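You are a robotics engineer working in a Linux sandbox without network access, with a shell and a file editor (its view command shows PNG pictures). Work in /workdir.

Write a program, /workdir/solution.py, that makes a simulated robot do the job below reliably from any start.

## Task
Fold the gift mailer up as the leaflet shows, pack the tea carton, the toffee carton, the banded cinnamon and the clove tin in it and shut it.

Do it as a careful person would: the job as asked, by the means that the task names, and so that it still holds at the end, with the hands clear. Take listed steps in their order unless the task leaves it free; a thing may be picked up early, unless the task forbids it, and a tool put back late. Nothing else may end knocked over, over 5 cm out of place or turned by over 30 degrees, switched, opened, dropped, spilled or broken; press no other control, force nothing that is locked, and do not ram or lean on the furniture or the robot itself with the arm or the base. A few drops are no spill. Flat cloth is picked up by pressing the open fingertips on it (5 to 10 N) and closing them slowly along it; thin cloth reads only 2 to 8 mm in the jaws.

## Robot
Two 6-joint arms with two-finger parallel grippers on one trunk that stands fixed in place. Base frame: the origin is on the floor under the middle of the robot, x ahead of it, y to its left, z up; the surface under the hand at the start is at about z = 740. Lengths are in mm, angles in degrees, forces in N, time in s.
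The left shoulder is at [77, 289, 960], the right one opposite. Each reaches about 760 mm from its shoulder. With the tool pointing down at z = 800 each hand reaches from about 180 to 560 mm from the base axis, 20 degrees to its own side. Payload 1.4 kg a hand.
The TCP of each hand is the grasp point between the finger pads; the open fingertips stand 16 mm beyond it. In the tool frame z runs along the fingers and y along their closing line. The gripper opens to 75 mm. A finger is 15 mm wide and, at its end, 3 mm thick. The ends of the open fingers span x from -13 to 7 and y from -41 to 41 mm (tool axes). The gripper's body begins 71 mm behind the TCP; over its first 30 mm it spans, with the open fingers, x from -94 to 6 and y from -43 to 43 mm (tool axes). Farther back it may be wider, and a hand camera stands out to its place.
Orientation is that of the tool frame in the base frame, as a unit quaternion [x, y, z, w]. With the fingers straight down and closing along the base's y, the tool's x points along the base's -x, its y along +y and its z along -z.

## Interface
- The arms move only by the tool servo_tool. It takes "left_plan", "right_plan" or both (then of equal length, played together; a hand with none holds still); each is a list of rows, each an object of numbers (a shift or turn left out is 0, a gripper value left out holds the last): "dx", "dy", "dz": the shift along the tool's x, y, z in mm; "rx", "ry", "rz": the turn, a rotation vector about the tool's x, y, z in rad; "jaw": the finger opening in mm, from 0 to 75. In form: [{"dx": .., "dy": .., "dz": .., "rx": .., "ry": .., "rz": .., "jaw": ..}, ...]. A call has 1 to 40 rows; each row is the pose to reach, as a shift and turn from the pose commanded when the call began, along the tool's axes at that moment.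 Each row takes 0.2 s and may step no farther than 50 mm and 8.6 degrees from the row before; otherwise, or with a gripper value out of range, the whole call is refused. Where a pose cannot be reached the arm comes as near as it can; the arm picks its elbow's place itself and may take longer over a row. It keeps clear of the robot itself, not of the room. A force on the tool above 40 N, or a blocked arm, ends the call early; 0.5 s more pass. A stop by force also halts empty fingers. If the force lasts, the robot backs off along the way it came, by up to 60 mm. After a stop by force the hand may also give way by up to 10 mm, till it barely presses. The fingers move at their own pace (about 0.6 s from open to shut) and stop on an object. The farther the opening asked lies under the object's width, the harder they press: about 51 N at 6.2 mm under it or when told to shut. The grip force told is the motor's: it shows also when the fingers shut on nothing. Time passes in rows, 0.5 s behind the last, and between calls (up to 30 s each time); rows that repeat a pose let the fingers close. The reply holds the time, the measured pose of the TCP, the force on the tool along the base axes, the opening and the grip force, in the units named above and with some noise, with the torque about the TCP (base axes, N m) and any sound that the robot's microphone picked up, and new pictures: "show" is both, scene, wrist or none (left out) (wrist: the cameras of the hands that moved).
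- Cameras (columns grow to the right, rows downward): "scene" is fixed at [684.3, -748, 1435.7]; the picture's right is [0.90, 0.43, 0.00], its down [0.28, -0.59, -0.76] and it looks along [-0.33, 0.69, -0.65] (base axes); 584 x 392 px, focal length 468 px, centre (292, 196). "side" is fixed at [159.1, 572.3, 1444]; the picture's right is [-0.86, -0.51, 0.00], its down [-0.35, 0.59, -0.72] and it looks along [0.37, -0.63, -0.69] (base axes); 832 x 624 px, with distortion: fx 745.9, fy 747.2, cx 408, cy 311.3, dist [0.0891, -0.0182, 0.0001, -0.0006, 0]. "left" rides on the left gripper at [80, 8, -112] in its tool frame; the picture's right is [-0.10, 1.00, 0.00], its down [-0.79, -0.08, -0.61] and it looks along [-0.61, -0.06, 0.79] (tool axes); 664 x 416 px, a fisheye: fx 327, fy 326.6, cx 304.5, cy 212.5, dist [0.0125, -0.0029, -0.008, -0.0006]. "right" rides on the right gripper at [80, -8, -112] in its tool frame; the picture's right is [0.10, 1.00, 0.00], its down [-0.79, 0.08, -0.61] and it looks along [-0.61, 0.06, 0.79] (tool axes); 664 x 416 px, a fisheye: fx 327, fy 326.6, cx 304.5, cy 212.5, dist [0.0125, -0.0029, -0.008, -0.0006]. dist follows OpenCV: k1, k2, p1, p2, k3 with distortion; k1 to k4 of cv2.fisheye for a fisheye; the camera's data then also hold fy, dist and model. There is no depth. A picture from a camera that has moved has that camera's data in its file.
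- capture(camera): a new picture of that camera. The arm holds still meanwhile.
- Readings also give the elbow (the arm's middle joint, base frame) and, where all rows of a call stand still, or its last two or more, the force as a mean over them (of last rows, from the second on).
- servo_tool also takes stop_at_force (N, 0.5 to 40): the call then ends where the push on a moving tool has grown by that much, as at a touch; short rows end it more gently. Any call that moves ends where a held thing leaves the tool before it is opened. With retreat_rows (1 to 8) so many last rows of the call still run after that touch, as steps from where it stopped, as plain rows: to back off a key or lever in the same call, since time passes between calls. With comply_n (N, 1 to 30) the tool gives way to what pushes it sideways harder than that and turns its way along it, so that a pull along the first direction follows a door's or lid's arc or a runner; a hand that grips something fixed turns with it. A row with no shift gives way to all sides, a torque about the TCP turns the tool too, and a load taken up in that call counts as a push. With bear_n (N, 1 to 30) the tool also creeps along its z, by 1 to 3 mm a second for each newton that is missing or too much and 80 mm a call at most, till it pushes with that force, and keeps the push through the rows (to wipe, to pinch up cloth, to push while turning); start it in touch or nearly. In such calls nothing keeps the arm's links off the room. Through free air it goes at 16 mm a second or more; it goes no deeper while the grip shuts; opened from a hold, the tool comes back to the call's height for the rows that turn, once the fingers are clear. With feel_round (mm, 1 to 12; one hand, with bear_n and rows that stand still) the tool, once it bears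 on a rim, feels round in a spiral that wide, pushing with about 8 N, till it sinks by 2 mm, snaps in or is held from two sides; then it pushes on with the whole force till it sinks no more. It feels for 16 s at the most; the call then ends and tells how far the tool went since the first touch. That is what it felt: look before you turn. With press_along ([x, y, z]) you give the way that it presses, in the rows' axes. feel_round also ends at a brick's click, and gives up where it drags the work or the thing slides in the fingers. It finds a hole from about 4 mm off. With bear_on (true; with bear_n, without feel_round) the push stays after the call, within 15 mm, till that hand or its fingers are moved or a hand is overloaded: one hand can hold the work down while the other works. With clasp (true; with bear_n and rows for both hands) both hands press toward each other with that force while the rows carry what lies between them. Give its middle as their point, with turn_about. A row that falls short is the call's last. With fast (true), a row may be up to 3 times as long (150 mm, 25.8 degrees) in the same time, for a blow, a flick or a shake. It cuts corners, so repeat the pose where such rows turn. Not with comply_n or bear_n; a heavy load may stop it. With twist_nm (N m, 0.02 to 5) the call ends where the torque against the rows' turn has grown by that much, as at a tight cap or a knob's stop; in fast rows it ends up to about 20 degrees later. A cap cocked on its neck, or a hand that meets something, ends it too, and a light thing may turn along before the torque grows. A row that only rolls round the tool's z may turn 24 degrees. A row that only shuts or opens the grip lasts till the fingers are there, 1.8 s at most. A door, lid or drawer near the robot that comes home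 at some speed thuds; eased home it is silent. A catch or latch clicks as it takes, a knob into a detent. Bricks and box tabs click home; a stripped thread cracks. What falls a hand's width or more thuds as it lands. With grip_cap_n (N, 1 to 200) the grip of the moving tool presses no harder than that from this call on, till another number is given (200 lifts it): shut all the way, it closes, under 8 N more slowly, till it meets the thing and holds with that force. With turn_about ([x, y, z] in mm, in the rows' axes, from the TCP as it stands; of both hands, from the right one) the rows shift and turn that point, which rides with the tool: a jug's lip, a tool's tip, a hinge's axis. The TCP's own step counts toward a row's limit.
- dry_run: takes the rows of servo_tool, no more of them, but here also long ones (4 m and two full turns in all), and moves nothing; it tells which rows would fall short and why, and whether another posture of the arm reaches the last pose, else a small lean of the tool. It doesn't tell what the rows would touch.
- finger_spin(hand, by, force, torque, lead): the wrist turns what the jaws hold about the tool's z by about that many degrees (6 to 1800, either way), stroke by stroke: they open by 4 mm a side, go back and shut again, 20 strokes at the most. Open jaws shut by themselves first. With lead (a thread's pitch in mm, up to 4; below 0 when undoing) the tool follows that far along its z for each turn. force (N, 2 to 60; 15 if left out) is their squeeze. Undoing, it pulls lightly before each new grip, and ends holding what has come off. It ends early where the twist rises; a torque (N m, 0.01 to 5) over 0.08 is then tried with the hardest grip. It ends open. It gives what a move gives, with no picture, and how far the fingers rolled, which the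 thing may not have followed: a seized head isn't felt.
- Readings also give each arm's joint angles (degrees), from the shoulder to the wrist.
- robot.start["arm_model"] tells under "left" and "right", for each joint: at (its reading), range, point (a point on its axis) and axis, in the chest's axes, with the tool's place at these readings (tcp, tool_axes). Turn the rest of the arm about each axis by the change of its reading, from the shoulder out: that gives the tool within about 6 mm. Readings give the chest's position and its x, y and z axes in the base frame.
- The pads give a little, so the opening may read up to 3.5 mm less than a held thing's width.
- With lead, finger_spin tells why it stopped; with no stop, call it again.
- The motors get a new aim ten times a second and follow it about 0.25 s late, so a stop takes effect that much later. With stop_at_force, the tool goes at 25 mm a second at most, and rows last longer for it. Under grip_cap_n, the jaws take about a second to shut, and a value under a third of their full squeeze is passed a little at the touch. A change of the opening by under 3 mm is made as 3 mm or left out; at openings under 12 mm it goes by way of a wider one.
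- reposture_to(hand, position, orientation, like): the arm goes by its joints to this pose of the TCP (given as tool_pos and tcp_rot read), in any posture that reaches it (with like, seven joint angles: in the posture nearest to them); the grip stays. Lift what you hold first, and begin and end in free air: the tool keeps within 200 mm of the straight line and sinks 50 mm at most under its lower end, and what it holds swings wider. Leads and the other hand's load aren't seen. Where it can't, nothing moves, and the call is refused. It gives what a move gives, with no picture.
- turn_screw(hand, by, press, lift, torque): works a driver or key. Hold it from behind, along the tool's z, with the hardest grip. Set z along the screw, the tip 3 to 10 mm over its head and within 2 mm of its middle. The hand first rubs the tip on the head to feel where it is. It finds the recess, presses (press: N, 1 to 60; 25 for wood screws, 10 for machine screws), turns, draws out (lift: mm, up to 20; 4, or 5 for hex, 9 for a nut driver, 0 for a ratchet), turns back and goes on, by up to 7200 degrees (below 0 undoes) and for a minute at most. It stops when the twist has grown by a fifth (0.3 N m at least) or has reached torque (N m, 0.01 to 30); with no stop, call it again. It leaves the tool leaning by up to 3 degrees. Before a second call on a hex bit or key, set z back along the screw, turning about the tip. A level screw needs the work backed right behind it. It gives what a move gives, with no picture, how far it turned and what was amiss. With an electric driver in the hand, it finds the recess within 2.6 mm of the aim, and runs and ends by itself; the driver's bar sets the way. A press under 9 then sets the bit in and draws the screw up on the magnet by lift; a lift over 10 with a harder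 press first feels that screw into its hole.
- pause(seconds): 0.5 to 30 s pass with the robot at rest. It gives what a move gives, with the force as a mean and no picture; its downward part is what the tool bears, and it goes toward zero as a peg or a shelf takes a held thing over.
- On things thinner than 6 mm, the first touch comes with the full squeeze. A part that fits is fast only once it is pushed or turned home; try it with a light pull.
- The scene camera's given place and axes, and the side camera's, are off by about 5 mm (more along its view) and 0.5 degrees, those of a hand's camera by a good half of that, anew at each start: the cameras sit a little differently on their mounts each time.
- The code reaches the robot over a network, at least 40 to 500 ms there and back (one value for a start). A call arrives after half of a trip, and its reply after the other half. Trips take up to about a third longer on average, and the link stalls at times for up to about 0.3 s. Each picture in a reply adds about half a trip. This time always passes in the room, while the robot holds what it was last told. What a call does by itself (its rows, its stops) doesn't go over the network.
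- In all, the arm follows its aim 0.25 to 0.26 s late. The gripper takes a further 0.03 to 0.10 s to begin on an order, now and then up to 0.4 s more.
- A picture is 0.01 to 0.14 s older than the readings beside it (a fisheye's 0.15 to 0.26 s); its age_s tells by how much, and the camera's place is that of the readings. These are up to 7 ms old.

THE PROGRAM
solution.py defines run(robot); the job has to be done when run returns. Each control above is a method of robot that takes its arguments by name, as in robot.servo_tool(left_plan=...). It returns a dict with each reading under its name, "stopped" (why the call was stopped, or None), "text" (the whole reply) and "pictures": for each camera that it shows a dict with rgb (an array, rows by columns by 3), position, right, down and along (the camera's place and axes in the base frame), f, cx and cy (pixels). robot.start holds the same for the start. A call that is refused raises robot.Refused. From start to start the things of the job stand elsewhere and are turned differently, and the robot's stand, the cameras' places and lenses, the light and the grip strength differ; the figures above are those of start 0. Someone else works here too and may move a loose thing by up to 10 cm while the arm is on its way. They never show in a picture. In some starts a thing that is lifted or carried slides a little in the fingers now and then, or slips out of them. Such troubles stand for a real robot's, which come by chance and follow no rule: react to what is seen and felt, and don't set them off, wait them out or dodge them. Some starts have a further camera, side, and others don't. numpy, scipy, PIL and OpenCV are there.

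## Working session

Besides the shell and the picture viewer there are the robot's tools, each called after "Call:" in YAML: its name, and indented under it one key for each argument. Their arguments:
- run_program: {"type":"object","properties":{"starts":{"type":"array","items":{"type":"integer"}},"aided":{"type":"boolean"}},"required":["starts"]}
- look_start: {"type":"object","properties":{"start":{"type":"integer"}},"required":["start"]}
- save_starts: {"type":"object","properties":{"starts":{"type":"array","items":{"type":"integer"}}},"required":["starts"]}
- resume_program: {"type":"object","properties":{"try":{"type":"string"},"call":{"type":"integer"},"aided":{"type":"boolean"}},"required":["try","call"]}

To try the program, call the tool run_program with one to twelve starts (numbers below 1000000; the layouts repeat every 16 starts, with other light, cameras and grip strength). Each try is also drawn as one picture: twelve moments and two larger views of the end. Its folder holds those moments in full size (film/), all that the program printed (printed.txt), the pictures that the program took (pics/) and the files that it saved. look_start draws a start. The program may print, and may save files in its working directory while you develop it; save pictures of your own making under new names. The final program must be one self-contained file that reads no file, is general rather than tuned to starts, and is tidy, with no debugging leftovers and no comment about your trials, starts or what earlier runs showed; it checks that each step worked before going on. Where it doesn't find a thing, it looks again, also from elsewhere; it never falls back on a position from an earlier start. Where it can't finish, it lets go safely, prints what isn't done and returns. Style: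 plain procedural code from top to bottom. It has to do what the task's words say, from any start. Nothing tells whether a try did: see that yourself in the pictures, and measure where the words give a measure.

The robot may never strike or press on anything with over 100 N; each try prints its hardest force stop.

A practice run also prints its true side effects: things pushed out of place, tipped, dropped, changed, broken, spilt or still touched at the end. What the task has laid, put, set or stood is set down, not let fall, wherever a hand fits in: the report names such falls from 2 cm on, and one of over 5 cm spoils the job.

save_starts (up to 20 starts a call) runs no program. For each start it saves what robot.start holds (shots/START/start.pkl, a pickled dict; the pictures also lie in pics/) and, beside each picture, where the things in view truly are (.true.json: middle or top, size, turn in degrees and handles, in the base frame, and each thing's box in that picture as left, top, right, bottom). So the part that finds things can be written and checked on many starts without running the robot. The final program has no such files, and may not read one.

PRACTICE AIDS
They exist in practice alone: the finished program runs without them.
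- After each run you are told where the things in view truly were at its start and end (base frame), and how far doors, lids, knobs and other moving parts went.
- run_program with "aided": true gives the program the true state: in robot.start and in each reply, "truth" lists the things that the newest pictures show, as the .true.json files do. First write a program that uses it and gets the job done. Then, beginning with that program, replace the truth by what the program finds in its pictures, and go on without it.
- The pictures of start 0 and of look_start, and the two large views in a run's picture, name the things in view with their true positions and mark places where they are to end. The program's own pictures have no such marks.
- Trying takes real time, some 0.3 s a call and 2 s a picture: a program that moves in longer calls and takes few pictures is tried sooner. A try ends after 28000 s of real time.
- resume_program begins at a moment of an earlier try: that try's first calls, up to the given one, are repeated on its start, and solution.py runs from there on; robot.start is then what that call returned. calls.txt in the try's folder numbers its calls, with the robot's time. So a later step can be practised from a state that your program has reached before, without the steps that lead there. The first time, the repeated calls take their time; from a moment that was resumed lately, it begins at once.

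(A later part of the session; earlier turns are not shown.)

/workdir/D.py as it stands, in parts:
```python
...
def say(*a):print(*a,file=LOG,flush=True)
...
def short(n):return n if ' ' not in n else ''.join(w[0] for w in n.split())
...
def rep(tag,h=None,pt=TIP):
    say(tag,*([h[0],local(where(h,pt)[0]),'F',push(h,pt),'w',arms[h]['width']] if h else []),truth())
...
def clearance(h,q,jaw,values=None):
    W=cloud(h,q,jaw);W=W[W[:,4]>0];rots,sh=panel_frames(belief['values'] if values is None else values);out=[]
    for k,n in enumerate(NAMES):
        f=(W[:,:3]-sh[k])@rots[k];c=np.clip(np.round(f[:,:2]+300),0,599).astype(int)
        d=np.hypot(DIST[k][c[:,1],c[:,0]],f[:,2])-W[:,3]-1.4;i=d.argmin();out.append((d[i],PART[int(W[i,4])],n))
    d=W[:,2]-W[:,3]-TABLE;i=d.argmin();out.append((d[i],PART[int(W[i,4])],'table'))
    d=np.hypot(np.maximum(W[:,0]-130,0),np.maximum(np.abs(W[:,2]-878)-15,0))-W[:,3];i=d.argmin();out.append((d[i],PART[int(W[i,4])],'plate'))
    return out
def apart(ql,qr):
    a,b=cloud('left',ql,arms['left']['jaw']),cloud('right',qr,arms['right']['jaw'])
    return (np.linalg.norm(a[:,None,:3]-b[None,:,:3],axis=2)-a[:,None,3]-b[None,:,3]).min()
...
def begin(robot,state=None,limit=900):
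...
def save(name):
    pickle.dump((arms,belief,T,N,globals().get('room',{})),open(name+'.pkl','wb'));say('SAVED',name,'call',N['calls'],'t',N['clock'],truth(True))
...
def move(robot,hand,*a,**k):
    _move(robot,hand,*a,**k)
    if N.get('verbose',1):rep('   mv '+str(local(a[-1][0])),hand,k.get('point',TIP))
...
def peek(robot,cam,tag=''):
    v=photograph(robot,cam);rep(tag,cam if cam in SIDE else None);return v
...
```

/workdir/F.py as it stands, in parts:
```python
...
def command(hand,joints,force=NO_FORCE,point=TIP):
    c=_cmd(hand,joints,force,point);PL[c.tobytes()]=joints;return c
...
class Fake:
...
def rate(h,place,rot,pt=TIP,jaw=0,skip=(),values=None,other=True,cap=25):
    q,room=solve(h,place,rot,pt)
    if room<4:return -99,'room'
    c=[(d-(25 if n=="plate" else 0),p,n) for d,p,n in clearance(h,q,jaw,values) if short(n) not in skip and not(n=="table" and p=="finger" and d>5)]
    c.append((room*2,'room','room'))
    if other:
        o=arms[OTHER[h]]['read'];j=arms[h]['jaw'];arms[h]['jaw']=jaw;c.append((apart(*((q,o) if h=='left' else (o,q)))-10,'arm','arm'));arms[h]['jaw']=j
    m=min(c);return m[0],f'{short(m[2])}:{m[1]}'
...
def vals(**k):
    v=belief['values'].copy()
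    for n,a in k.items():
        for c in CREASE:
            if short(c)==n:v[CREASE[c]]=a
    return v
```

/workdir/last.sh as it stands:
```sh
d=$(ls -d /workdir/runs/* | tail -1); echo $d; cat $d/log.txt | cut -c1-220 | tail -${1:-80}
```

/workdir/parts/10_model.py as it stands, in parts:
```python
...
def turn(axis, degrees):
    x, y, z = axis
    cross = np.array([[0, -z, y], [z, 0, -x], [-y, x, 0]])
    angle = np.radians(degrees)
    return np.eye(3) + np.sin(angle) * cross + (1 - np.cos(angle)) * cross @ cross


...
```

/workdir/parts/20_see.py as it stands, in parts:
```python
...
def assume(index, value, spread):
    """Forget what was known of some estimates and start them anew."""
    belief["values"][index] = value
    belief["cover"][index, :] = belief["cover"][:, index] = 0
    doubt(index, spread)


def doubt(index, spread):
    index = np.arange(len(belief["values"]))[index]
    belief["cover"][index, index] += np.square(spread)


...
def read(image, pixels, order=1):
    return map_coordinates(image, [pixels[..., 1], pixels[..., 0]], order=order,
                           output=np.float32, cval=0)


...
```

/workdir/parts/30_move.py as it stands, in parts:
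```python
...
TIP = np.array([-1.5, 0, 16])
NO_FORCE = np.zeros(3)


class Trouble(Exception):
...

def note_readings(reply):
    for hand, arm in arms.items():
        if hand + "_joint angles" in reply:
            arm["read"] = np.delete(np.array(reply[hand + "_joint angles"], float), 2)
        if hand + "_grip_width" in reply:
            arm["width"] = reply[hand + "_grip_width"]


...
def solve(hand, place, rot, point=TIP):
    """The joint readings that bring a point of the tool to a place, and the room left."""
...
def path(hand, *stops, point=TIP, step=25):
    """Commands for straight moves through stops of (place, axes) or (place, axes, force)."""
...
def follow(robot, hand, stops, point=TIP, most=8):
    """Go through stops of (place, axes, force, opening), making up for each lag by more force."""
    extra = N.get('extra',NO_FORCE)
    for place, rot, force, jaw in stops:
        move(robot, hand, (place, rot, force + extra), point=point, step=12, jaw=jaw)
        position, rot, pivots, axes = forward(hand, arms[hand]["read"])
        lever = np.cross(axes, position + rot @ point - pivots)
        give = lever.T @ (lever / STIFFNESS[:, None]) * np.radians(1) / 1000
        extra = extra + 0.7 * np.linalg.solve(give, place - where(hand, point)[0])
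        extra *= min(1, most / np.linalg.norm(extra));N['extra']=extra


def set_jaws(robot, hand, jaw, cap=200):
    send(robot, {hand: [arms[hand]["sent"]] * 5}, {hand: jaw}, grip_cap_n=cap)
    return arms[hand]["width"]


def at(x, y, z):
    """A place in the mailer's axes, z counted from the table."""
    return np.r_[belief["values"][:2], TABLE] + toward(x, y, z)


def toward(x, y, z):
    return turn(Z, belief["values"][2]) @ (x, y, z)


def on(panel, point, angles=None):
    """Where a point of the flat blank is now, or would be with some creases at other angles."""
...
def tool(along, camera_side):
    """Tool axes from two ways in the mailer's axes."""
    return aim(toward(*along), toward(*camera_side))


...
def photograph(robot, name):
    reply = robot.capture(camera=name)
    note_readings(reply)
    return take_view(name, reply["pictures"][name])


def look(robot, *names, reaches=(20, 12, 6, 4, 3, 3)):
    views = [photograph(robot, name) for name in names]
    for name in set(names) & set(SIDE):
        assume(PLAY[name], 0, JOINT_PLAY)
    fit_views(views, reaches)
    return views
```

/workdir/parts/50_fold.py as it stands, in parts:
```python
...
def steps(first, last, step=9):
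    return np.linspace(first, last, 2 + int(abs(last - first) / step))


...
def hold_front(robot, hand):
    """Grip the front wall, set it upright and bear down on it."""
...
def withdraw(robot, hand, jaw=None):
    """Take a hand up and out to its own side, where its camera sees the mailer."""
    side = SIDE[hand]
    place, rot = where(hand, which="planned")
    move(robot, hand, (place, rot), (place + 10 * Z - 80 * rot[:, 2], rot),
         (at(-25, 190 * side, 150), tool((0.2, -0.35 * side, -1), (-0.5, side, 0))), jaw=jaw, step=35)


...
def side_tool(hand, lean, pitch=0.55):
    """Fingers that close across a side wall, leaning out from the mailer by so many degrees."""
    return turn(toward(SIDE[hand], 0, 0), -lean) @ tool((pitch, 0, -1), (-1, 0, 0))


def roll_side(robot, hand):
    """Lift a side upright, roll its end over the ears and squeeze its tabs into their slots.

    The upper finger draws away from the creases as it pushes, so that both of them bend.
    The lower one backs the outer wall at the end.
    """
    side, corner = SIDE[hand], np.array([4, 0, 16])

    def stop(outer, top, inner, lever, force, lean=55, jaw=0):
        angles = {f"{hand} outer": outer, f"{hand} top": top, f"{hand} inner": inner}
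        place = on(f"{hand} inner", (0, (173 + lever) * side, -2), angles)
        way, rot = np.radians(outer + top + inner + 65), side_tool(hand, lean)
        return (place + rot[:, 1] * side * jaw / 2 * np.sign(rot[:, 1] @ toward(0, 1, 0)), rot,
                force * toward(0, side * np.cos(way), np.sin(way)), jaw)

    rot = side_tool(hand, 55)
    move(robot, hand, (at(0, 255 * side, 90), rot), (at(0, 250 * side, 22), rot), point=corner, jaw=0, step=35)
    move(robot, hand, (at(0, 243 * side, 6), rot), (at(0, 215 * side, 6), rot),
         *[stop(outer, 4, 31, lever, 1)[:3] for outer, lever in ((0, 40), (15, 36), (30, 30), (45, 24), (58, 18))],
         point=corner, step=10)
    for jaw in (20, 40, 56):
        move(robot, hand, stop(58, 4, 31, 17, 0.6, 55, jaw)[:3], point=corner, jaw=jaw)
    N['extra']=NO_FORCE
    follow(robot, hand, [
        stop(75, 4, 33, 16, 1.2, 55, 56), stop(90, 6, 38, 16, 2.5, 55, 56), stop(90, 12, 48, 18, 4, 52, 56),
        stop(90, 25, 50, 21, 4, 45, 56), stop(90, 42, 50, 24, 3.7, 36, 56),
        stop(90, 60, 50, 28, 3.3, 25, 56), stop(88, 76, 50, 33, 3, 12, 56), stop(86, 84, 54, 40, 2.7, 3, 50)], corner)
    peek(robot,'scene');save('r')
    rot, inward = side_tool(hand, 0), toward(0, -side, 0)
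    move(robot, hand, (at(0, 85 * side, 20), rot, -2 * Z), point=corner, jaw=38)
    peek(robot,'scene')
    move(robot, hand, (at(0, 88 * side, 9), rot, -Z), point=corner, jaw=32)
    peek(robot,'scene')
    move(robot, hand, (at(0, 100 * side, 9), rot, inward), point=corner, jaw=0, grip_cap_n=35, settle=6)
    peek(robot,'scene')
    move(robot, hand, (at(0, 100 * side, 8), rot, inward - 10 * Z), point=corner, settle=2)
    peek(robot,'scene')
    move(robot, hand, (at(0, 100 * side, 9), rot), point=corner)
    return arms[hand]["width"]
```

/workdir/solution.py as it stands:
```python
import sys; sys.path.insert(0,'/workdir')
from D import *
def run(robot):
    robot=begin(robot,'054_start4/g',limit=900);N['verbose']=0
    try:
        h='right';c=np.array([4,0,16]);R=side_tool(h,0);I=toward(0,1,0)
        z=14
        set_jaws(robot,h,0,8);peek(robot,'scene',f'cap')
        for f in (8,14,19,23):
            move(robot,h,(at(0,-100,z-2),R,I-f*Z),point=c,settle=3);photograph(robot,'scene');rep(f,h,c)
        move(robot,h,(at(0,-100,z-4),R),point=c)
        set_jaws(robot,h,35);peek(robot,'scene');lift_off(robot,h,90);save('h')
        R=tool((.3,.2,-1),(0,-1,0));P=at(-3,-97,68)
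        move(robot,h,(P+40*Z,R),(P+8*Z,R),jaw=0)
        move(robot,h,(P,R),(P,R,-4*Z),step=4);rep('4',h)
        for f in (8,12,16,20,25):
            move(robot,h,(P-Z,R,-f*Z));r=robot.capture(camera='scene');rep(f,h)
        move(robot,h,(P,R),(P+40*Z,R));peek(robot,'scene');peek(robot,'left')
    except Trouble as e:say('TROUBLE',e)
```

```bash
cd /workdir && cat > /tmp/t5.py <<'E'
import sys;sys.path.insert(0,'/workdir')
from F import *
for x in (380,400):
 for h in SIDE:
  s=SIDE[h]
  r=Fake(x,0,0,front=90,back=88,lfe=90,rfe=90,lbe=90,rbe=90,li=110,lt=70,lo=90,ri=110,rt=70,ro=90)
  withdraw(r,'left');withdraw(r,'right');hold_front(r,OTHER[h])
  for pitch in (1.0,1.1,1.25):
   for u in (25,35):
    R=side_tool(h,0,pitch);c=np.array([4,0,16]);z=68-87*np.cos(np.arctan(pitch))
    q,room=solve(h,at(u,100*s,z),R,c);print(x,h,pitch,u,round(z),round(room),[(round(a),b,short(n)) for a,b,n in sorted(clearance(h,q,9)) if short(n)[0]!=h[0]][:4],round(apart(*((q,arms['right']['read']) if s>0 else (arms['left']['read'],q)))),round(clearance(h,D.command(h,q,-22*Z,np.array([6,0,-71])),9)[-1][0]))
E
python /tmp/t5.py; cat runs/050_start4/solution.py; tail -12 runs/050_start4/log.txt | cut -c1-200
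```

```text
380 left 1.0 25 6 40 [(17, 'finger', 'base'), (17, 'body', 'front'), (20, 'finger', 'table'), (25, 'finger', 'back')] 66 94
380 left 1.0 35 6 42 [(15, 'finger', 'back'), (17, 'finger', 'base'), (20, 'finger', 'table'), (24, 'body', 'front')] 67 100
380 left 1.1 25 9 38 [(15, 'body', 'front'), (17, 'cam', 'table'), (19, 'finger', 'base'), (27, 'finger', 'back')] 67 93
380 left 1.1 35 9 40 [(17, 'cam', 'table'), (17, 'finger', 'back'), (19, 'finger', 'base'), (22, 'body', 'front')] 69 102
380 left 1.25 25 14 36 [(11, 'cam', 'table'), (11, 'body', 'front'), (22, 'finger', 'base'), (30, 'finger', 'back')] 68 83
380 left 1.25 35 14 37 [(11, 'cam', 'table'), (20, 'body', 'front'), (20, 'finger', 'back'), (22, 'finger', 'base')] 69 94
380 right 1.0 25 6 40 [(17, 'finger', 'base'), (17, 'body', 'front'), (20, 'finger', 'lid'), (20, 'finger', 'table')] 66 94
380 right 1.0 35 6 42 [(10, 'finger', 'lid'), (15, 'finger', 'back'), (17, 'finger', 'base'), (20, 'finger', 'table')] 67 100
380 right 1.1 25 9 38 [(15, 'body', 'front'), (17, 'cam', 'table'), (19, 'finger', 'base'), (25, 'finger', 'lid')] 67 93
380 right 1.1 35 9 40 [(15, 'finger', 'lid'), (17, 'cam', 'table'), (17, 'finger', 'back'), (19, 'finger', 'base')] 69 102
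380 right 1.25 25 14 36 [(11, 'cam', 'table'), (11, 'body', 'front'), (22, 'finger', 'base'), (30, 'finger', 'back')] 68 83
380 right 1.25 35 14 37 [(11, 'cam', 'table'), (20, 'body', 'front'), (20, 'finger', 'back'), (22, 'finger', 'base')] 69 94
400 left 1.0 25 6 44 [(17, 'finger', 'base'), (17, 'body', 'front'), (20, 'finger', 'table'), (25, 'finger', 'back')] 69 105
400 left 1.0 35 6 46 [(15, 'finger', 'back'), (17, 'finger', 'base'), (20, 'finger', 'table'), (24, 'body', 'front')] 70 113
400 left 1.1 25 9 42 [(15, 'body', 'front'), (17, 'cam', 'table'), (19, 'finger', 'base'), (27, 'finger', 'back')] 69 105
400 left 1.1 35 9 44 [(17, 'cam', 'table'), (17, 'finger', 'back'), (19, 'finger', 'base'), (22, 'body', 'front')] 71 114
400 left 1.25 25 14 39 [(11, 'cam', 'table'), (11, 'body', 'front'), (22, 'finger', 'base'), (30, 'finger', 'back')] 68 98
400 left 1.25 35 14 41 [(11, 'cam', 'table'), (20, 'body', 'front'), (20, 'finger', 'back'), (22, 'finger', 'base')] 69 110
400 right 1.0 25 6 44 [(17, 'finger', 'base'), (17, 'body', 'front'), (20, 'finger', 'lid'), (20, 'finger', 'table')] 69 105
400 right 1.0 35 6 46 [(10, 'finger', 'lid'), (15, 'finger', 'back'), (17, 'finger', 'base'), (20, 'finger', 'table')] 70 113
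400 right 1.1 25 9 42 [(15, 'body', 'front'), (17, 'cam', 'table'), (19, 'finger', 'base'), (25, 'finger', 'lid')] 69 105
400 right 1.1 35 9 44 [(15, 'finger', 'lid'), (17, 'cam', 'table'), (17, 'finger', 'back'), (19, 'finger', 'base')] 71 114
400 right 1.25 25 14 39 [(11, 'cam', 'table'), (11, 'body', 'front'), (22, 'finger', 'base'), (30, 'finger', 'back')] 68 98
400 right 1.25 35 14 41 [(11, 'cam', 'table'), (20, 'body', 'front'), (20, 'finger', 'back'), (22, 'finger', 'base')] 69 110
import sys; sys.path.insert(0,'/workdir')
from D import *
def run(robot):
    robot=begin(robot,'049_start4/g',limit=600);N['verbose']=1
    try:
        h='right';side=-1
        p,R=where(h);move(robot,h,(p,R,toward(0,2,-3)),jaw=14,settle=3);peek(robot,'right')
        R=side_tool(h,0,1.05)
        move(robot,h,(at(32,-98.5,24),R,toward(0,2,0)),step=10);peek(robot,'right')
        move(robot,h,(at(32,-98.5,14),R,toward(0,2,0)),step=5);peek(robot,'right')
        pt=np.array([4,0,-71.]);p,_=where(h,pt)
        for f in(8,15,22):
            move(robot,h,(p,R,toward(0,2,-f)),point=pt);peek(robot,'right')
        set_jaws(robot,h,0,cap=15);peek(robot,'right');peek(robot,'scene')
        save('h')
        robot.pause(seconds=8)
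        set_jaws(robot,h,40);peek(robot,'right')
        move(robot,h,(p,R),(p+10*Z-70*R[:,2],R),point=pt);peek(robot,'right');withdraw(robot,h);peek(robot,'right')
    except Trouble as e:say('TROUBLE',e)
   mv [-45.2 -95.7  74. ] r [-49.2 -95.   71.4] F [ -0.5   0.5 -12.4] w 13.7 [399 4 8] front=91 back=88 lfe=93 lbe=87 li=13? rfe=90 rbe=90 ro=90 rt=53 ri=122
 r [ 16.6 -94.   14.3] F [ 1.2 -0.2 -9. ] w 13.7 [399 4 8] front=91 back=88 lfe=93 lbe=87 li=13? rfe=90 rbe=90 ro=90 rt=53 ri=122
   mv [-45.2 -95.7  74. ] r [-50.6 -95.8  70.1] F [ -0.9   0.5 -18.6] w 13.7 [399 4 8] front=91 back=88 lfe=93 lbe=87 li=13? rfe=90 rbe=90 ro=90 rt=53 ri=122
 r [ 14.9 -95.2  12.5] F [  2.   -0.4 -14.1] w 13.7 [399 4 8] front=91 back=88 lfe=93 lbe=87 li=13? rfe=90 rbe=90 ro=90 rt=53 ri=122
 r [ 14.9 -96.2  12.5] F [  2.1  -0.2 -14.3] w 10.6 [399 3 8] front=90 back=87 lfe=93 lbe=87 li=13? rfe=90 rbe=90 ro=90 rt=57 ri=121
 [399 3 8] front=90 back=87 lfe=93 lbe=87 li=13? rfe=90 rbe=90 ro=90 rt=57 ri=121
SAVED h call 186 t 457.6 [399 3 8][395.   -1.3   4.2] front=90/91 back=87/89 lfe=93/93 lbe=87/87 li=13?/14 rfe=90/94 rbe=90/88 ro=90/25 rt=57/2 ri=121/52
 r [ 11.9 -92.3  11.2] F [  4.   -0.3 -16.7] w 39.3 [399 3 7] front=89 back=88 lfe=92 lbe=87 li=13? rfe=89 rbe=89 ro=89 rt=56 ri=103
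   mv [-95.9 -95.7 132.3] r [-94.9 -95.9 135.3] F [ 1.5  0.5 -2.4] w 39.5 [397 1 6] front=90 back=86 lfe=92 lbe=87 li=13? rfe=89 rbe=88 ro=52 rt=34 ri=76
 r [-28.  -95.9  79.4] F [ 1.1  0.2 -1.2] w 39.5 [397 1 6] front=90 back=86 lfe=92 lbe=87 li=13? rfe=89 rbe=88 ro=52 rt=34 ri=76
   mv [ -25. -190.  150.] r [ -25.7 -190.5  147.8] F [-0.   0.1  0.4] w 39.5 [397 1 6] front=90 back=86 lfe=92 lbe=87 li=13? rfe=89? rbe=88? ro=52? rt=34 ri=75
 r [ -25.7 -190.5  147.8] F [-0.   0.1  0.4] w 39.5 [397 1 6] front=90 back=86 lfe=92 lbe=87 li=13? rfe=89? rbe=88? ro=52? rt=34 ri=75
```

```bash
cd /workdir && cat > solution.py <<'E'
import sys; sys.path.insert(0,'/workdir')
from D import *
def run(robot):
    robot=begin(robot,'054_start4/g',limit=900);N['verbose']=0
    try:
        h='right';c=np.array([5,0,-71.]);R=side_tool(h,0,1.1);I=toward(0,1,0)
        set_jaws(robot,h,15)
        move(robot,h,(at(-32,-99,80),R),point=c,step=10);rep('over',h,c)
        set_jaws(robot,h,0,35);peek(robot,'scene','squeezed')
        set_jaws(robot,h,12)
        P=at(-32,-99,67)
        move(robot,h,(P,R),(P,R,-6*Z),point=c,step=5);rep('on',h,c);peek(robot,'side')
        set_jaws(robot,h,0,35);peek(robot,'scene','squeezed')
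        move(robot,h,(P,R,-21*Z),point=c);photograph(robot,'scene');rep('21',h,c);save('p')
        for j in (6,9,14):
            set_jaws(robot,h,j);photograph(robot,'scene');rep(j,h,c)
        move(robot,h,(P,R,-26*Z),point=c);photograph(robot,'scene');rep('26',h,c)
        move(robot,h,(P,R),(P+80*Z,R),point=c,jaw=25);peek(robot,'scene');peek(robot,'left')
    except Trouble as e:say('TROUBLE',e)
E
```

```text
(no output)
```

Call:
resume_program:
  try: "054_start4"
  call: 167
  aided: true

```text
start 4: the program ran to its end; ended at 450 s after 22 calls; force stops 0; side effects: gift front is still touched; picture: runs/058_start4/film.png
truly, at the start (base frame, mm): gift mailer middle [456.0, -7.0, 741.0], turned -88.0 degrees; tea carton middle [565.0, 373.0, 750.0], turned 68.0 degrees; gift mailer inside top [460.0, -7.0, 743.0], turned -88.0 degrees; toffee carton middle [311.0, 275.0, 749.0], turned 109.0 degrees; banded cinnamon middle [339.0, -291.0, 749.0], turned 128.0 degrees; clove tin middle [448.0, -308.0, 749.0], turned 89.0 degrees; gift mailer left front ear middle [364.0, 114.0, 741.0], turned to -0.0 degrees (shut 90.0, open 0.0); gift mailer left inner wall middle [447.0, 197.0, 741.0], turned to 0.0 degrees (shut 90.0, open 0.0); gift mailer left wall top middle [449.0, 163.0, 741.0], turned to 0.0 degrees (shut 90.0, open 0.0); gift mailer right front ear middle [375.0, -135.0, 741.0], turned to -0.0 degrees (shut 90.0, open 0.0); gift mailer left outer wall middle [450.0, 128.0, 741.0], turned to -0.0 degrees (shut 90.0, open 0.0); gift mailer front wall middle [368.0, -11.0, 741.0], turned to 0.0 degrees (shut 90.0, open 0.0); gift mailer right outer wall middle [462.0, -142.0, 741.0], turned to -0.0 degrees (shut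 90.0, open 0.0); gift mailer right wall top middle [463.0, -176.0, 741.0], turned to 0.0 degrees (shut 90.0, open 0.0); gift mailer right inner wall middle [465.0, -211.0, 741.0], turned to 0.0 degrees (shut 90.0, open 0.0); gift mailer left back ear middle [537.0, 122.0, 741.0], turned to 0.0 degrees (shut 90.0, open 0.0)
truly, at the end (base frame, mm): gift mailer middle [393.0, 0.0, 742.0], turned -85.0 degrees; tea carton middle [565.0, 373.0, 750.0], turned 68.0 degrees; gift mailer inside top [397.0, 0.0, 743.0], turned -85.0 degrees; toffee carton middle [311.0, 275.0, 749.0], turned 109.0 degrees; banded cinnamon middle [336.0, -284.0, 749.0], turned 131.0 degrees; clove tin middle [448.0, -308.0, 749.0], turned 89.0 degrees; gift mailer right lid wing middle [463.0, -110.0, 860.0], turned to -0.1 degrees (shut 90.0, open 0.0); gift mailer right wall top middle [402.0, -100.0, 804.0], turned to 91.9 degrees (shut 90.0, open 0.0); gift mailer left front ear middle [354.0, 96.0, 771.0], turned to 92.6 degrees (shut 90.0, open 0.0); gift mailer front wall middle [337.0, -5.0, 773.0], turned to 90.7 degrees (shut 90.0, open 0.0); gift mailer right back ear middle [434.0, -97.0, 773.0], turned to 89.5 degrees (shut 90.0, open 0.0); gift mailer right outer wall middle [402.0, -103.0, 773.0], turned to 89.6 degrees (shut 90.0, open 0.0); gift mailer right inner wall middle [401.0, -96.0, 773.0], turned to 87.4 degrees (shut 90.0, open 0.0); gift mailer right front ear middle [371.0, -103.0, 771.0], turned to 89.5 degrees (shut 90.0, open 0.0); gift mailer left back ear middle [417.0, 104.0, 773.0], turned to 86.9 degrees (shut 90.0, open 0.0); gift mailer lid middle [453.0, 5.0, 859.0], turned to 0.7 degrees (shut 90.0, open 0.0)
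truly, parts that move: gift mailer left front ear turns from 90 (shut) to 0 (open) degrees: -0 at the start, -0 to 92.6 on the way, 92.6 at the end; gift mailer left inner wall turns from 90 (shut) to 0 (open) degrees: 0 at the start, 0 to 0 on the way, 0 at the end; gift mailer left wall top turns from 90 (shut) to 0 (open) degrees: 0 at the start, 0 to 0 on the way, 0 at the end; gift mailer right front ear turns from 90 (shut) to 0 (open) degrees: -0 at the start, -0 to 89.9 on the way, 89.5 at the end; gift mailer left outer wall turns from 90 (shut) to 0 (open) degrees: -0 at the start, -0 to 0.1 on the way, 0.1 at the end; gift mailer front wall turns from 90 (shut) to 0 (open) degrees: 0 at the start, 0 to 90.9 on the way, 90.7 at the end; gift mailer right outer wall turns from 90 (shut) to 0 (open) degrees: -0 at the start, -0 to 90.4 on the way, 89.6 at the end; gift mailer right wall top turns from 90 (shut) to 0 (open) degrees: 0 at the start, 0 to 92.1 on the way, 91.9 at the end
```

```bash
cd /workdir && ./last.sh 44 | sed 's/front=9. back=8. lfe=9. lbe=87 li=13? //'
```

```text
/workdir/runs/058_start4
over r [-32.  -97.5  81.6] F [ 2.   0.2 -2.5] w 14.6 [393 0 5] rfe=90 rbe=90 ro=90 rt=69 ri=109
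squeezed [393 0 5] rfe=90 rbe=90 ro=90 rt=73 ri=107
   ~~ heard: click, click
on r [-32.4 -98.3  72.1] F [  3.9   1.1 -12.4] w 11.8 [393 0 5] rfe=90 rbe=90 ro=90 rt=82 ri=98
 [393 0 5] rfe=90 rbe=90 ro=90 rt=82 ri=98
squeezed [393 0 5] rfe=90 rbe=90 ro=90 rt=83 ri=98
21 r [-35.2 -99.8  68.1] F [  3.6   1.  -26.8] w 8.7 [393 0 5] rfe=90 rbe=90 ro=90 rt=83 ri=98
SAVED p call 178 t 437.7 [393 0 5][395.6  -1.9   4.2] front=91/90 back=88/90 lfe=93/93 lbe=87/87 lt=1?/2 li=13?/14 rfe=90/95 rbe=90/88 ro=90/-0 rt=83/1 ri=98/24
6 r [ -35.2 -100.5   67.5] F [  3.1   1.  -26. ] w 8.7 [393 0 5] rfe=90 rbe=90 ro=90 rt=83 ri=97
9 r [ -34.  -100.7   67.4] F [  2.5   1.5 -26.4] w 8.5 [393 0 5] rfe=90 rbe=90 ro=90 rt=92 ri=88
14 r [-34.2 -98.8  68.1] F [  3.    1.3 -27.3] w 13.7 [393 0 5] rfe=90 rbe=90 ro=90 rt=92 ri=88
26 r [ -37.  -100.5   64.5] F [  1.9   0.9 -30.6] w 13.7 [393 0 5] rfe=90 rbe=90 ro=90 rt=92 ri=88
 [393 0 5] rfe=90 rbe=90 ro=90 rt=92 ri=87
 l [-57.2  48.   40.8] F [  0.1  -0.3 -13.6] w 2.7 [393 0 5] rfe=90 rbe=90 ro=90 rt=92 ri=87
```

```bash
cd /workdir
python - <<'E'
s=open('parts/50_fold.py').read()
i=s.index('def roll_side')
s=s[:i]+'''def roll_side(robot, hand):
    """Lift a side upright and roll its end over the ears.

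    The upper finger draws away from the creases as it pushes, so that both of them bend.
    """
    side, corner = SIDE[hand], np.array([4, 0, 16])

    def stop(outer, top, inner, lever, force, lean=55, jaw=56):
        angles = {f"{hand} outer": outer, f"{hand} top": top, f"{hand} inner": inner}
        place = on(f"{hand} inner", (0, (173 + lever) * side, -2), angles)
        way, rot = np.radians(outer + top + inner + 65), side_tool(hand, lean)
        return (place + rot[:, 1] * np.sign(rot[:, 1] @ toward(0, side, 0)) * jaw / 2, rot,
                force * toward(0, side * np.cos(way), np.sin(way)), jaw)

    rot = side_tool(hand, 55)
    move(robot, hand, (at(0, 255 * side, 90), rot), (at(0, 250 * side, 22), rot), point=corner,
         jaw=0, step=35)
    lifts = [stop(outer, 4, 31, 40 - 0.38 * outer, 1, jaw=0)[:3] for outer in steps(0, 58, 15)]
    move(robot, hand, (at(0, 245 * side, 5), rot), (at(0, 215 * side, 5), rot), *lifts,
         point=corner, step=10)
    for jaw in (20, 40, 56):
        move(robot, hand, stop(58, 4, 31, 17, 0.6, jaw=jaw)[:3], point=corner, jaw=jaw, settle=0)
    follow(robot, hand, [
        stop(75, 4, 33, 16, 1.2), stop(90, 6, 38, 16, 2.5), stop(90, 12, 48, 18, 4, 52),
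        stop(90, 25, 50, 21, 4, 45), stop(90, 42, 50, 24, 3.7, 36), stop(90, 60, 50, 28, 3.3, 25),
        stop(88, 76, 50, 33, 3, 12), stop(86, 84, 54, 40, 2.7, 3, 50)], corner)
    peek(robot,'scene','rolled')
    move(robot, hand, (at(5, 85 * side, 20), side_tool(hand, 0), -2 * Z), point=corner, jaw=38)


def seat_tabs(robot, hand):
    """Squeeze a rolled side shut, and press its tabs into their slots with the palm."""
    side, palm, rot = SIDE[hand], np.array([5, 0, -71]), side_tool(hand, 0, 1.1)
    place, inward = at(-32, 99 * side, 71), toward(0, -side, 0)
    move(robot, hand, (place + 12 * inward, rot, -Z), point=palm, jaw=33, step=12)
    peek(robot,'scene','palm')
    sounds.clear()
    for force in (14, 18, 22):
        move(robot, hand, (place, rot, inward), point=palm, jaw=0, grip_cap_n=21 + force, settle=5)
        peek(robot,'scene','squeezed')
        move(robot, hand, (place, rot, inward - force * Z), point=palm)
        set_jaws(robot, hand, 9)
        set_jaws(robot, hand, 14)
        peek(robot,'scene','pressed')
        if "click" in sounds:
            break
    move(robot, hand, (place, rot), (place + 30 * Z, side_tool(hand, 0)), point=palm, jaw=25)
    return "click" in sounds
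'''
open('parts/50_fold.py','w').write(s)
s=open('parts/30_move.py').read()
s=s.replace("extra = N.get('extra',NO_FORCE)","extra = NO_FORCE").replace(";N['extra']=extra","")
s=s.replace('''def note_readings(reply):
''','''def note_readings(reply):
    sounds.update(re.findall(r"\\w+", " ".join(re.findall(r"heard:(.*)", reply["text"]))))
''').replace("NO_FORCE = np.zeros(3)\n","NO_FORCE = np.zeros(3)\nsounds = set()\n")
open('parts/30_move.py','w').write(s)
E
cat > solution.py <<'E'
import sys; sys.path.insert(0,'/workdir')
from D import *
def run(robot):
    robot=begin(robot,'052_start4/f',limit=900);N['verbose']=0
    try:
        for h in ('right','left'):
            o=OTHER[h]
            if h=='left':
                withdraw(robot,h,45);doubt(PLACE,(2,2,1));look(robot,h,o);hold_front(robot,o);doubt(PLACE,(2,2,1));look(robot,h)
            roll_side(robot,h);rep(('seat',seat_tabs(robot,h)),h);withdraw(robot,h)
            for c in('outer','top','inner'):assume(CREASE[f'{h} {c}'],90,.5)
            for c in('front ear','back ear'):assume(CREASE[f'{h} {c}'],90,.5)
            assume(CREASE['front'],90,1);assume(CREASE['back'],89,1.5)
            save(h[0])
        withdraw(robot,'right',45);doubt(PLACE,(2,2,1));look(robot,'left','right');save('box')
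    except Trouble as e:say('TROUBLE',e)
E
```

```text
(no output)
```

Call:
resume_program:
  try: "052_start4"
  call: 143
  aided: true

```text
start 4: the program ran to its end; ended at 493 s after 61 calls; force stops 0; side effects: none; picture: runs/059_start4/film.png
truly, at the start (base frame, mm): gift mailer middle [456.0, -7.0, 741.0], turned -88.0 degrees; tea carton middle [565.0, 373.0, 750.0], turned 68.0 degrees; gift mailer inside top [460.0, -7.0, 743.0], turned -88.0 degrees; toffee carton middle [311.0, 275.0, 749.0], turned 109.0 degrees; banded cinnamon middle [339.0, -291.0, 749.0], turned 128.0 degrees; clove tin middle [448.0, -308.0, 749.0], turned 89.0 degrees; gift mailer left front ear middle [364.0, 114.0, 741.0], turned to -0.0 degrees (shut 90.0, open 0.0); gift mailer left inner wall middle [447.0, 197.0, 741.0], turned to 0.0 degrees (shut 90.0, open 0.0); gift mailer left wall top middle [449.0, 163.0, 741.0], turned to 0.0 degrees (shut 90.0, open 0.0); gift mailer right front ear middle [375.0, -135.0, 741.0], turned to -0.0 degrees (shut 90.0, open 0.0); gift mailer left outer wall middle [450.0, 128.0, 741.0], turned to -0.0 degrees (shut 90.0, open 0.0); gift mailer front wall middle [368.0, -11.0, 741.0], turned to 0.0 degrees (shut 90.0, open 0.0); gift mailer right outer wall middle [462.0, -142.0, 741.0], turned to -0.0 degrees (shut 90.0, open 0.0); gift mailer right wall top middle [463.0, -176.0, 741.0], turned to 0.0 degrees (shut 90.0, open 0.0); gift mailer right inner wall middle [465.0, -211.0, 741.0], turned to 0.0 degrees (shut 90.0, open 0.0); gift mailer left back ear middle [537.0, 122.0, 741.0], turned to 0.0 degrees (shut 90.0, open 0.0)
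truly, at the end (base frame, mm): gift mailer middle [392.0, -8.0, 741.0], turned -85.0 degrees; tea carton middle [565.0, 373.0, 750.0], turned 68.0 degrees; gift mailer inside top [396.0, -8.0, 743.0], turned -85.0 degrees; toffee carton middle [308.0, 271.0, 749.0], turned 111.0 degrees; banded cinnamon middle [336.0, -285.0, 749.0], turned 131.0 degrees; clove tin middle [448.0, -308.0, 749.0], turned 89.0 degrees; gift mailer right lid wing middle [459.0, -119.0, 860.0], turned to -0.1 degrees (shut 90.0, open 0.0); gift mailer left lid wing middle [440.0, 111.0, 860.0], turned to 0.3 degrees (shut 90.0, open 0.0); gift mailer right wall top middle [400.0, -108.0, 805.0], turned to 88.6 degrees (shut 90.0, open 0.0); gift mailer left wall top middle [383.0, 92.0, 805.0], turned to 89.4 degrees (shut 90.0, open 0.0); gift mailer right outer wall middle [400.0, -112.0, 773.0], turned to 89.6 degrees (shut 90.0, open 0.0); gift mailer right front ear middle [369.0, -111.0, 771.0], turned to 89.5 degrees (shut 90.0, open 0.0); gift mailer right inner wall middle [399.0, -104.0, 774.0], turned to 90.7 degrees (shut 90.0, open 0.0); gift mailer right back ear middle [431.0, -106.0, 772.0], turned to 89.5 degrees (shut 90.0, open 0.0); gift mailer left outer wall middle [383.0, 95.0, 773.0], turned to 89.6 degrees (shut 90.0, open 0.0); gift mailer left front ear middle [353.0, 89.0, 771.0], turned to 89.5 degrees (shut 90.0, open 0.0)
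truly, parts that move: gift mailer left front ear turns from 90 (shut) to 0 (open) degrees: -0 at the start, -0 to 92.6 on the way, 89.5 at the end; gift mailer left inner wall turns from 90 (shut) to 0 (open) degrees: 0 at the start, 0 to 106.5 on the way, 89.1 at the end; gift mailer left wall top turns from 90 (shut) to 0 (open) degrees: 0 at the start, 0 to 98.5 on the way, 89.4 at the end; gift mailer right front ear turns from 90 (shut) to 0 (open) degrees: -0 at the start, -0 to 94.6 on the way, 89.5 at the end; gift mailer left outer wall turns from 90 (shut) to 0 (open) degrees: -0 at the start, -0 to 90.4 on the way, 89.6 at the end; gift mailer front wall turns from 90 (shut) to 0 (open) degrees: 0 at the start, 0 to 91 on the way, 90.8 at the end; gift mailer right outer wall turns from 90 (shut) to 0 (open) degrees: -0 at the start, -0 to 90.4 on the way, 89.6 at the end; gift mailer right wall top turns from 90 (shut) to 0 (open) degrees: 0 at the start, 0 to 98.5 on the way, 88.6 at the end
```

```bash
cd /workdir && ./last.sh 44
```

```text
/workdir/runs/059_start4
rolled [392 -1 5] front=91 back=87 lfe=93 lbe=87 li=13? rfe=94 rbe=89 ro=88 rt=90 ri=49
palm [393 0 5] front=91 back=88 lfe=93 lbe=87 li=13? rfe=91 rbe=90 ro=90 rt=98 ri=60
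squeezed [395 1 6] front=90 back=88 lfe=93 lbe=87 li=13? rfe=90 rbe=90 ro=89 rt=80 ri=88
   (lost)
   ~~ heard: click, click
pressed [396 1 6] front=90 back=87 lfe=93 lbe=87 li=13? rfe=90 rbe=90 ro=90 rt=88 ri=92
('seat', True) r [  14.7 -101.    26.3] F [-0.7 -0.   1.5] w 24.5 [396 1 6] front=90 back=87 lfe=93 lbe=87 li=13? rfe=90 rbe=90 ro=90 rt=89 ri=90
SAVED r call 169 t 435.6 [396 1 6][395.6  -1.9   4.2] front=90/90 back=88/89 lfe=93/93 lbe=87/87 lt=1/2 li=13?/14 rfe=90?/90 rbe=90?/90 ro=90?/90 rt=89/90 ri=90?/90
  fit ['23le', '24ri'] 459 0.51 [396 2 6][396.5   0.    5.2] front=90?/90 back=87/89 lfe=82/93 lbe=87/87 lt=1/2 li=13/14 rfe=90/90 rbe=90?/90 ro=90/90 rt=89/90 ri=90/90
  fit ['25le'] 266 0.6 [390 0 5][393.5  -1.3   5.1] front=91/90 back=88/89 lfe=82?/93 lbe=87?/87 lt=1?/2 li=13?/14 rfe=90/90 rbe=90/90 ro=90/90 rt=89/90 ri=91/90
rolled [390 -1 5] front=91 back=87 lfe=90 lbe=89 lo=89 lt=98 li=42 rfe=90 rbe=90? ro=90 rt=89 ri=91
palm [392 -2 4] front=91 back=89 lfe=90 lbe=90 lo=90 lt=98 li=62 rfe=90 rbe=90? ro=90 rt=89 ri=91
squeezed [394 -3 3] front=91 back=88 lfe=90 lbe=90 lo=90 lt=70 li=104 rfe=90 rbe=90? ro=90 rt=89 ri=91
   ~~ heard: click, click
pressed [394 -3 3] front=91 back=88 lfe=91 lbe=90 lo=90 lt=91 li=89 rfe=90 rbe=90? ro=90 rt=89 ri=91
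('seat', True) l [ 15.7 103.   28.1] F [-0.1 -0.7 -0.5] w 24.6 [394 -3 4] front=91 back=88 lfe=90 lbe=90 lo=90 lt=90 li=89 rfe=90 rbe=90? ro=90 rt=89 ri=91
SAVED l call 201 t 488.5 [393 -2 4][393.5  -1.3   5.1] front=91/90 back=89/89 lfe=90?/90 lbe=90?/90 lo=90?/90 lt=90?/90 li=89?/90 rfe=90/90 rbe=90/90 ro=90/90 rt=89/90 ri=91/90
  fit ['26le', '27ri'] 395 1.01 [392 -8 5][392.6  -6.6   4.8] front=91?/90 back=90/89 lfe=90/90 lbe=90?/90 lo=90/90 lt=89/90 li=89?/90 rfe=90/90 rbe=90/90 ro=90/90 rt=89/90 ri=91/90
SAVED box call 204 t 492.3 [392 -8 5][392.6  -6.6   4.8] front=91?/90 back=90/89 lfe=90/90 lbe=90?/90 lo=90/90 lt=89/90 li=89?/90 rfe=90/90 rbe=90/90 ro=90/90 rt=89/90 ri=91/90
```

```bash
cd /workdir
cat > /tmp/t7.py <<'E'
import sys;sys.path.insert(0,'/workdir')
from F import *
box=dict(front=90,back=89,lfe=90,rfe=90,lbe=90,rbe=90,li=90,lt=90,lo=90,ri=90,rt=90,ro=90)
r=Fake(390,0,0,**box,lw=95,rw=95)
withdraw(r,'left');withdraw(r,'right');hold_front(r,'left')
for lean in (30,45,60,70):
  for v in (-20,-45,-65):
   for cam in (1,-1):
    out=[]
    for th,a in ((0,0),(40,0),(80,0),(112,0),(100,20),(80,40)):
        V=vals(tuck=th,lid=a)
        R=turn(toward(0,-1,0),th+a)@tool((0,np.tan(np.radians(lean)),-1),(0,-cam,0))
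        s=rate('right',on('tuck',(264,v,0),{'tuck':th,'lid':a}),R,jaw=3,skip=('tuck',),values=V);out.append(f'{s[0]:.0f} {s[1]}')
    print(lean,v,cam,' | '.join(out))
E
python /tmp/t7.py
```

```text
30 -20 1 33 lid:arm | 34 arm:arm | -3 arm:arm | -99 room | -99 room | -99 room
30 -20 -1 -99 room | 12 room:room | 15 room:room | -99 room | -99 room | -99 room
30 -45 1 33 lid:arm | 48 lid:finger | 20 arm:arm | -99 room | -99 room | -99 room
30 -45 -1 15 room:room | 18 room:room | 11 room:room | -99 room | -99 room | -99 room
30 -65 1 33 lid:arm | 48 lid:finger | 17 room:room | -99 room | -99 room | -99 room
30 -65 -1 21 room:room | 23 room:room | 9 room:room | -99 room | -99 room | -99 room
45 -20 1 33 lid:arm | 43 lid:finger | 14 room:room | -99 room | -99 room | -99 room
45 -20 -1 9 room:room | 18 room:room | 8 rw:finger | -99 room | -99 room | -99 room
45 -45 1 37 lid:body | 43 lid:finger | 9 room:room | -99 room | -99 room | -99 room
45 -45 -1 18 room:room | 24 room:room | 11 room:room | -99 room | -99 room | -99 room
45 -65 1 43 lid:body | 43 lid:finger | -99 room | -99 room | -99 room | -99 room
45 -65 -1 25 room:room | 30 room:room | 10 room:room | -99 room | -99 room | -99 room
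60 -20 1 37 lid:body | 38 lid:finger | -99 room | -99 room | -99 room | -99 room
60 -20 -1 -99 room | 14 rw:finger | 1 rw:finger | -99 room | -99 room | -99 room
60 -45 1 38 lid:finger | 38 lid:finger | -99 room | -99 room | -99 room | -99 room
60 -45 -1 13 room:room | 20 lid:finger | 6 rw:finger | -99 room | -99 room | -99 room
60 -65 1 38 lid:finger | 38 lid:finger | -99 room | -99 room | -99 room | -99 room
60 -65 -1 24 lid:finger | 23 lid:finger | 12 rw:finger | -99 room | -99 room | -99 room
70 -20 1 34 lid:finger | 34 lid:finger | -99 room | -99 room | -99 room | -99 room
70 -20 -1 -99 room | 1 rw:finger | -1 rw:finger | -99 room | -99 room | -99 room
70 -45 1 34 lid:finger | 34 lid:finger | -99 room | -99 room | -99 room | -99 room
70 -45 -1 -99 room | 11 lid:finger | 2 rw:finger | -99 room | -99 room | -99 room
70 -65 1 34 lid:finger | 34 lid:finger | -99 room | -99 room | -99 room | -99 room
70 -65 -1 16 room:room | 18 lid:finger | 9 rw:finger | -99 room | -99 room | -99 room
```

```bash
cd /workdir && cat > /tmp/t7.py <<'E'
import sys;sys.path.insert(0,'/workdir')
from F import *
box=dict(front=90,back=89,lfe=90,rfe=90,lbe=90,rbe=90,li=90,lt=90,lo=90,ri=90,rt=90,ro=90)
r=Fake(390,0,0,**box,lw=95,rw=95)
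withdraw(r,'left');withdraw(r,'right');hold_front(r,'left')
for lean in (0,15,30,60,80):
  for v in (-60,):
   for cam in (1,-1):
    out=[]
    for th,a in ((0,0),(60,0),(90,0),(112,0)):
        R=turn(toward(0,-1,0),th+a)@tool((0,np.tan(np.radians(lean)),-1),(0,-cam,0))
        q,room=solve('right',on('tuck',(264,v,0),{'tuck':th,'lid':a}),R);out.append(str(np.int32(q)))
    print(lean,v,cam,' | '.join(out))
E
python /tmp/t7.py
```

```text
0 -60 1 [ 35  62  13 104  90 -54] | [ 54  14 123  -2 134 -55] | [ 58  41 138 -89 148 -89] | [  56   71  119 -137  140 -119]
0 -60 -1 [ 26  39  54  85  90 116] | [ 44   1 140 -12 127 116] | [  48   38  154 -102  138   90] | [  46   72  135 -148  132   68]
15 -60 1 [ 30  42  48  80  77 -58] | [ 49   5 136 -18 118 -64] | [ 54  38 148 -97 129 -90] | [  51   70  132 -137  122 -110]
15 -60 -1 [ 21  31  71  71  76 111] | [ 34   0 147 -26 105 107] | [  38   38  158 -107  113   90] | [  36   69  142 -145  109   76]
30 -60 1 [ 25  32  67  66  63 -61] | [ 42   0 145 -30  97 -70] | [  46   38  155 -104  106  -90] | [  44   69  140 -139  101 -105]
30 -60 -1 [ 16  28  83  59  61 108] | [ 24   3 149 -36  82 102] | [  27   38  158 -106   87   90] | [  25   65  145 -139   84   80]
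60 -60 1 [ 14  24  92  39  33 -62] | [ 22   6 150 -48  50 -75] | [  24   38  157 -105   54  -90] | [  23   63  146 -132   52 -100]
60 -60 -1 [  8  29 101  34  31 107] | [ 11  22 140 -49  39  98] | [ 11  39 143 -93  41  90] | [  11   54  137 -119   40   83]
80 -60 1 [  9  23 110   2  14 -44] | [ 12  20 144 -61  22 -72] | [ 13  38 148 -96  23 -90] | [  13   54  141 -115   22 -102]
80 -60 -1 [  7  34 114  -6  12 128] | [  8  37 127 -58  17 103] | [  8  43 128 -82  18  90] | [  8  49 126 -98  17  79]
```

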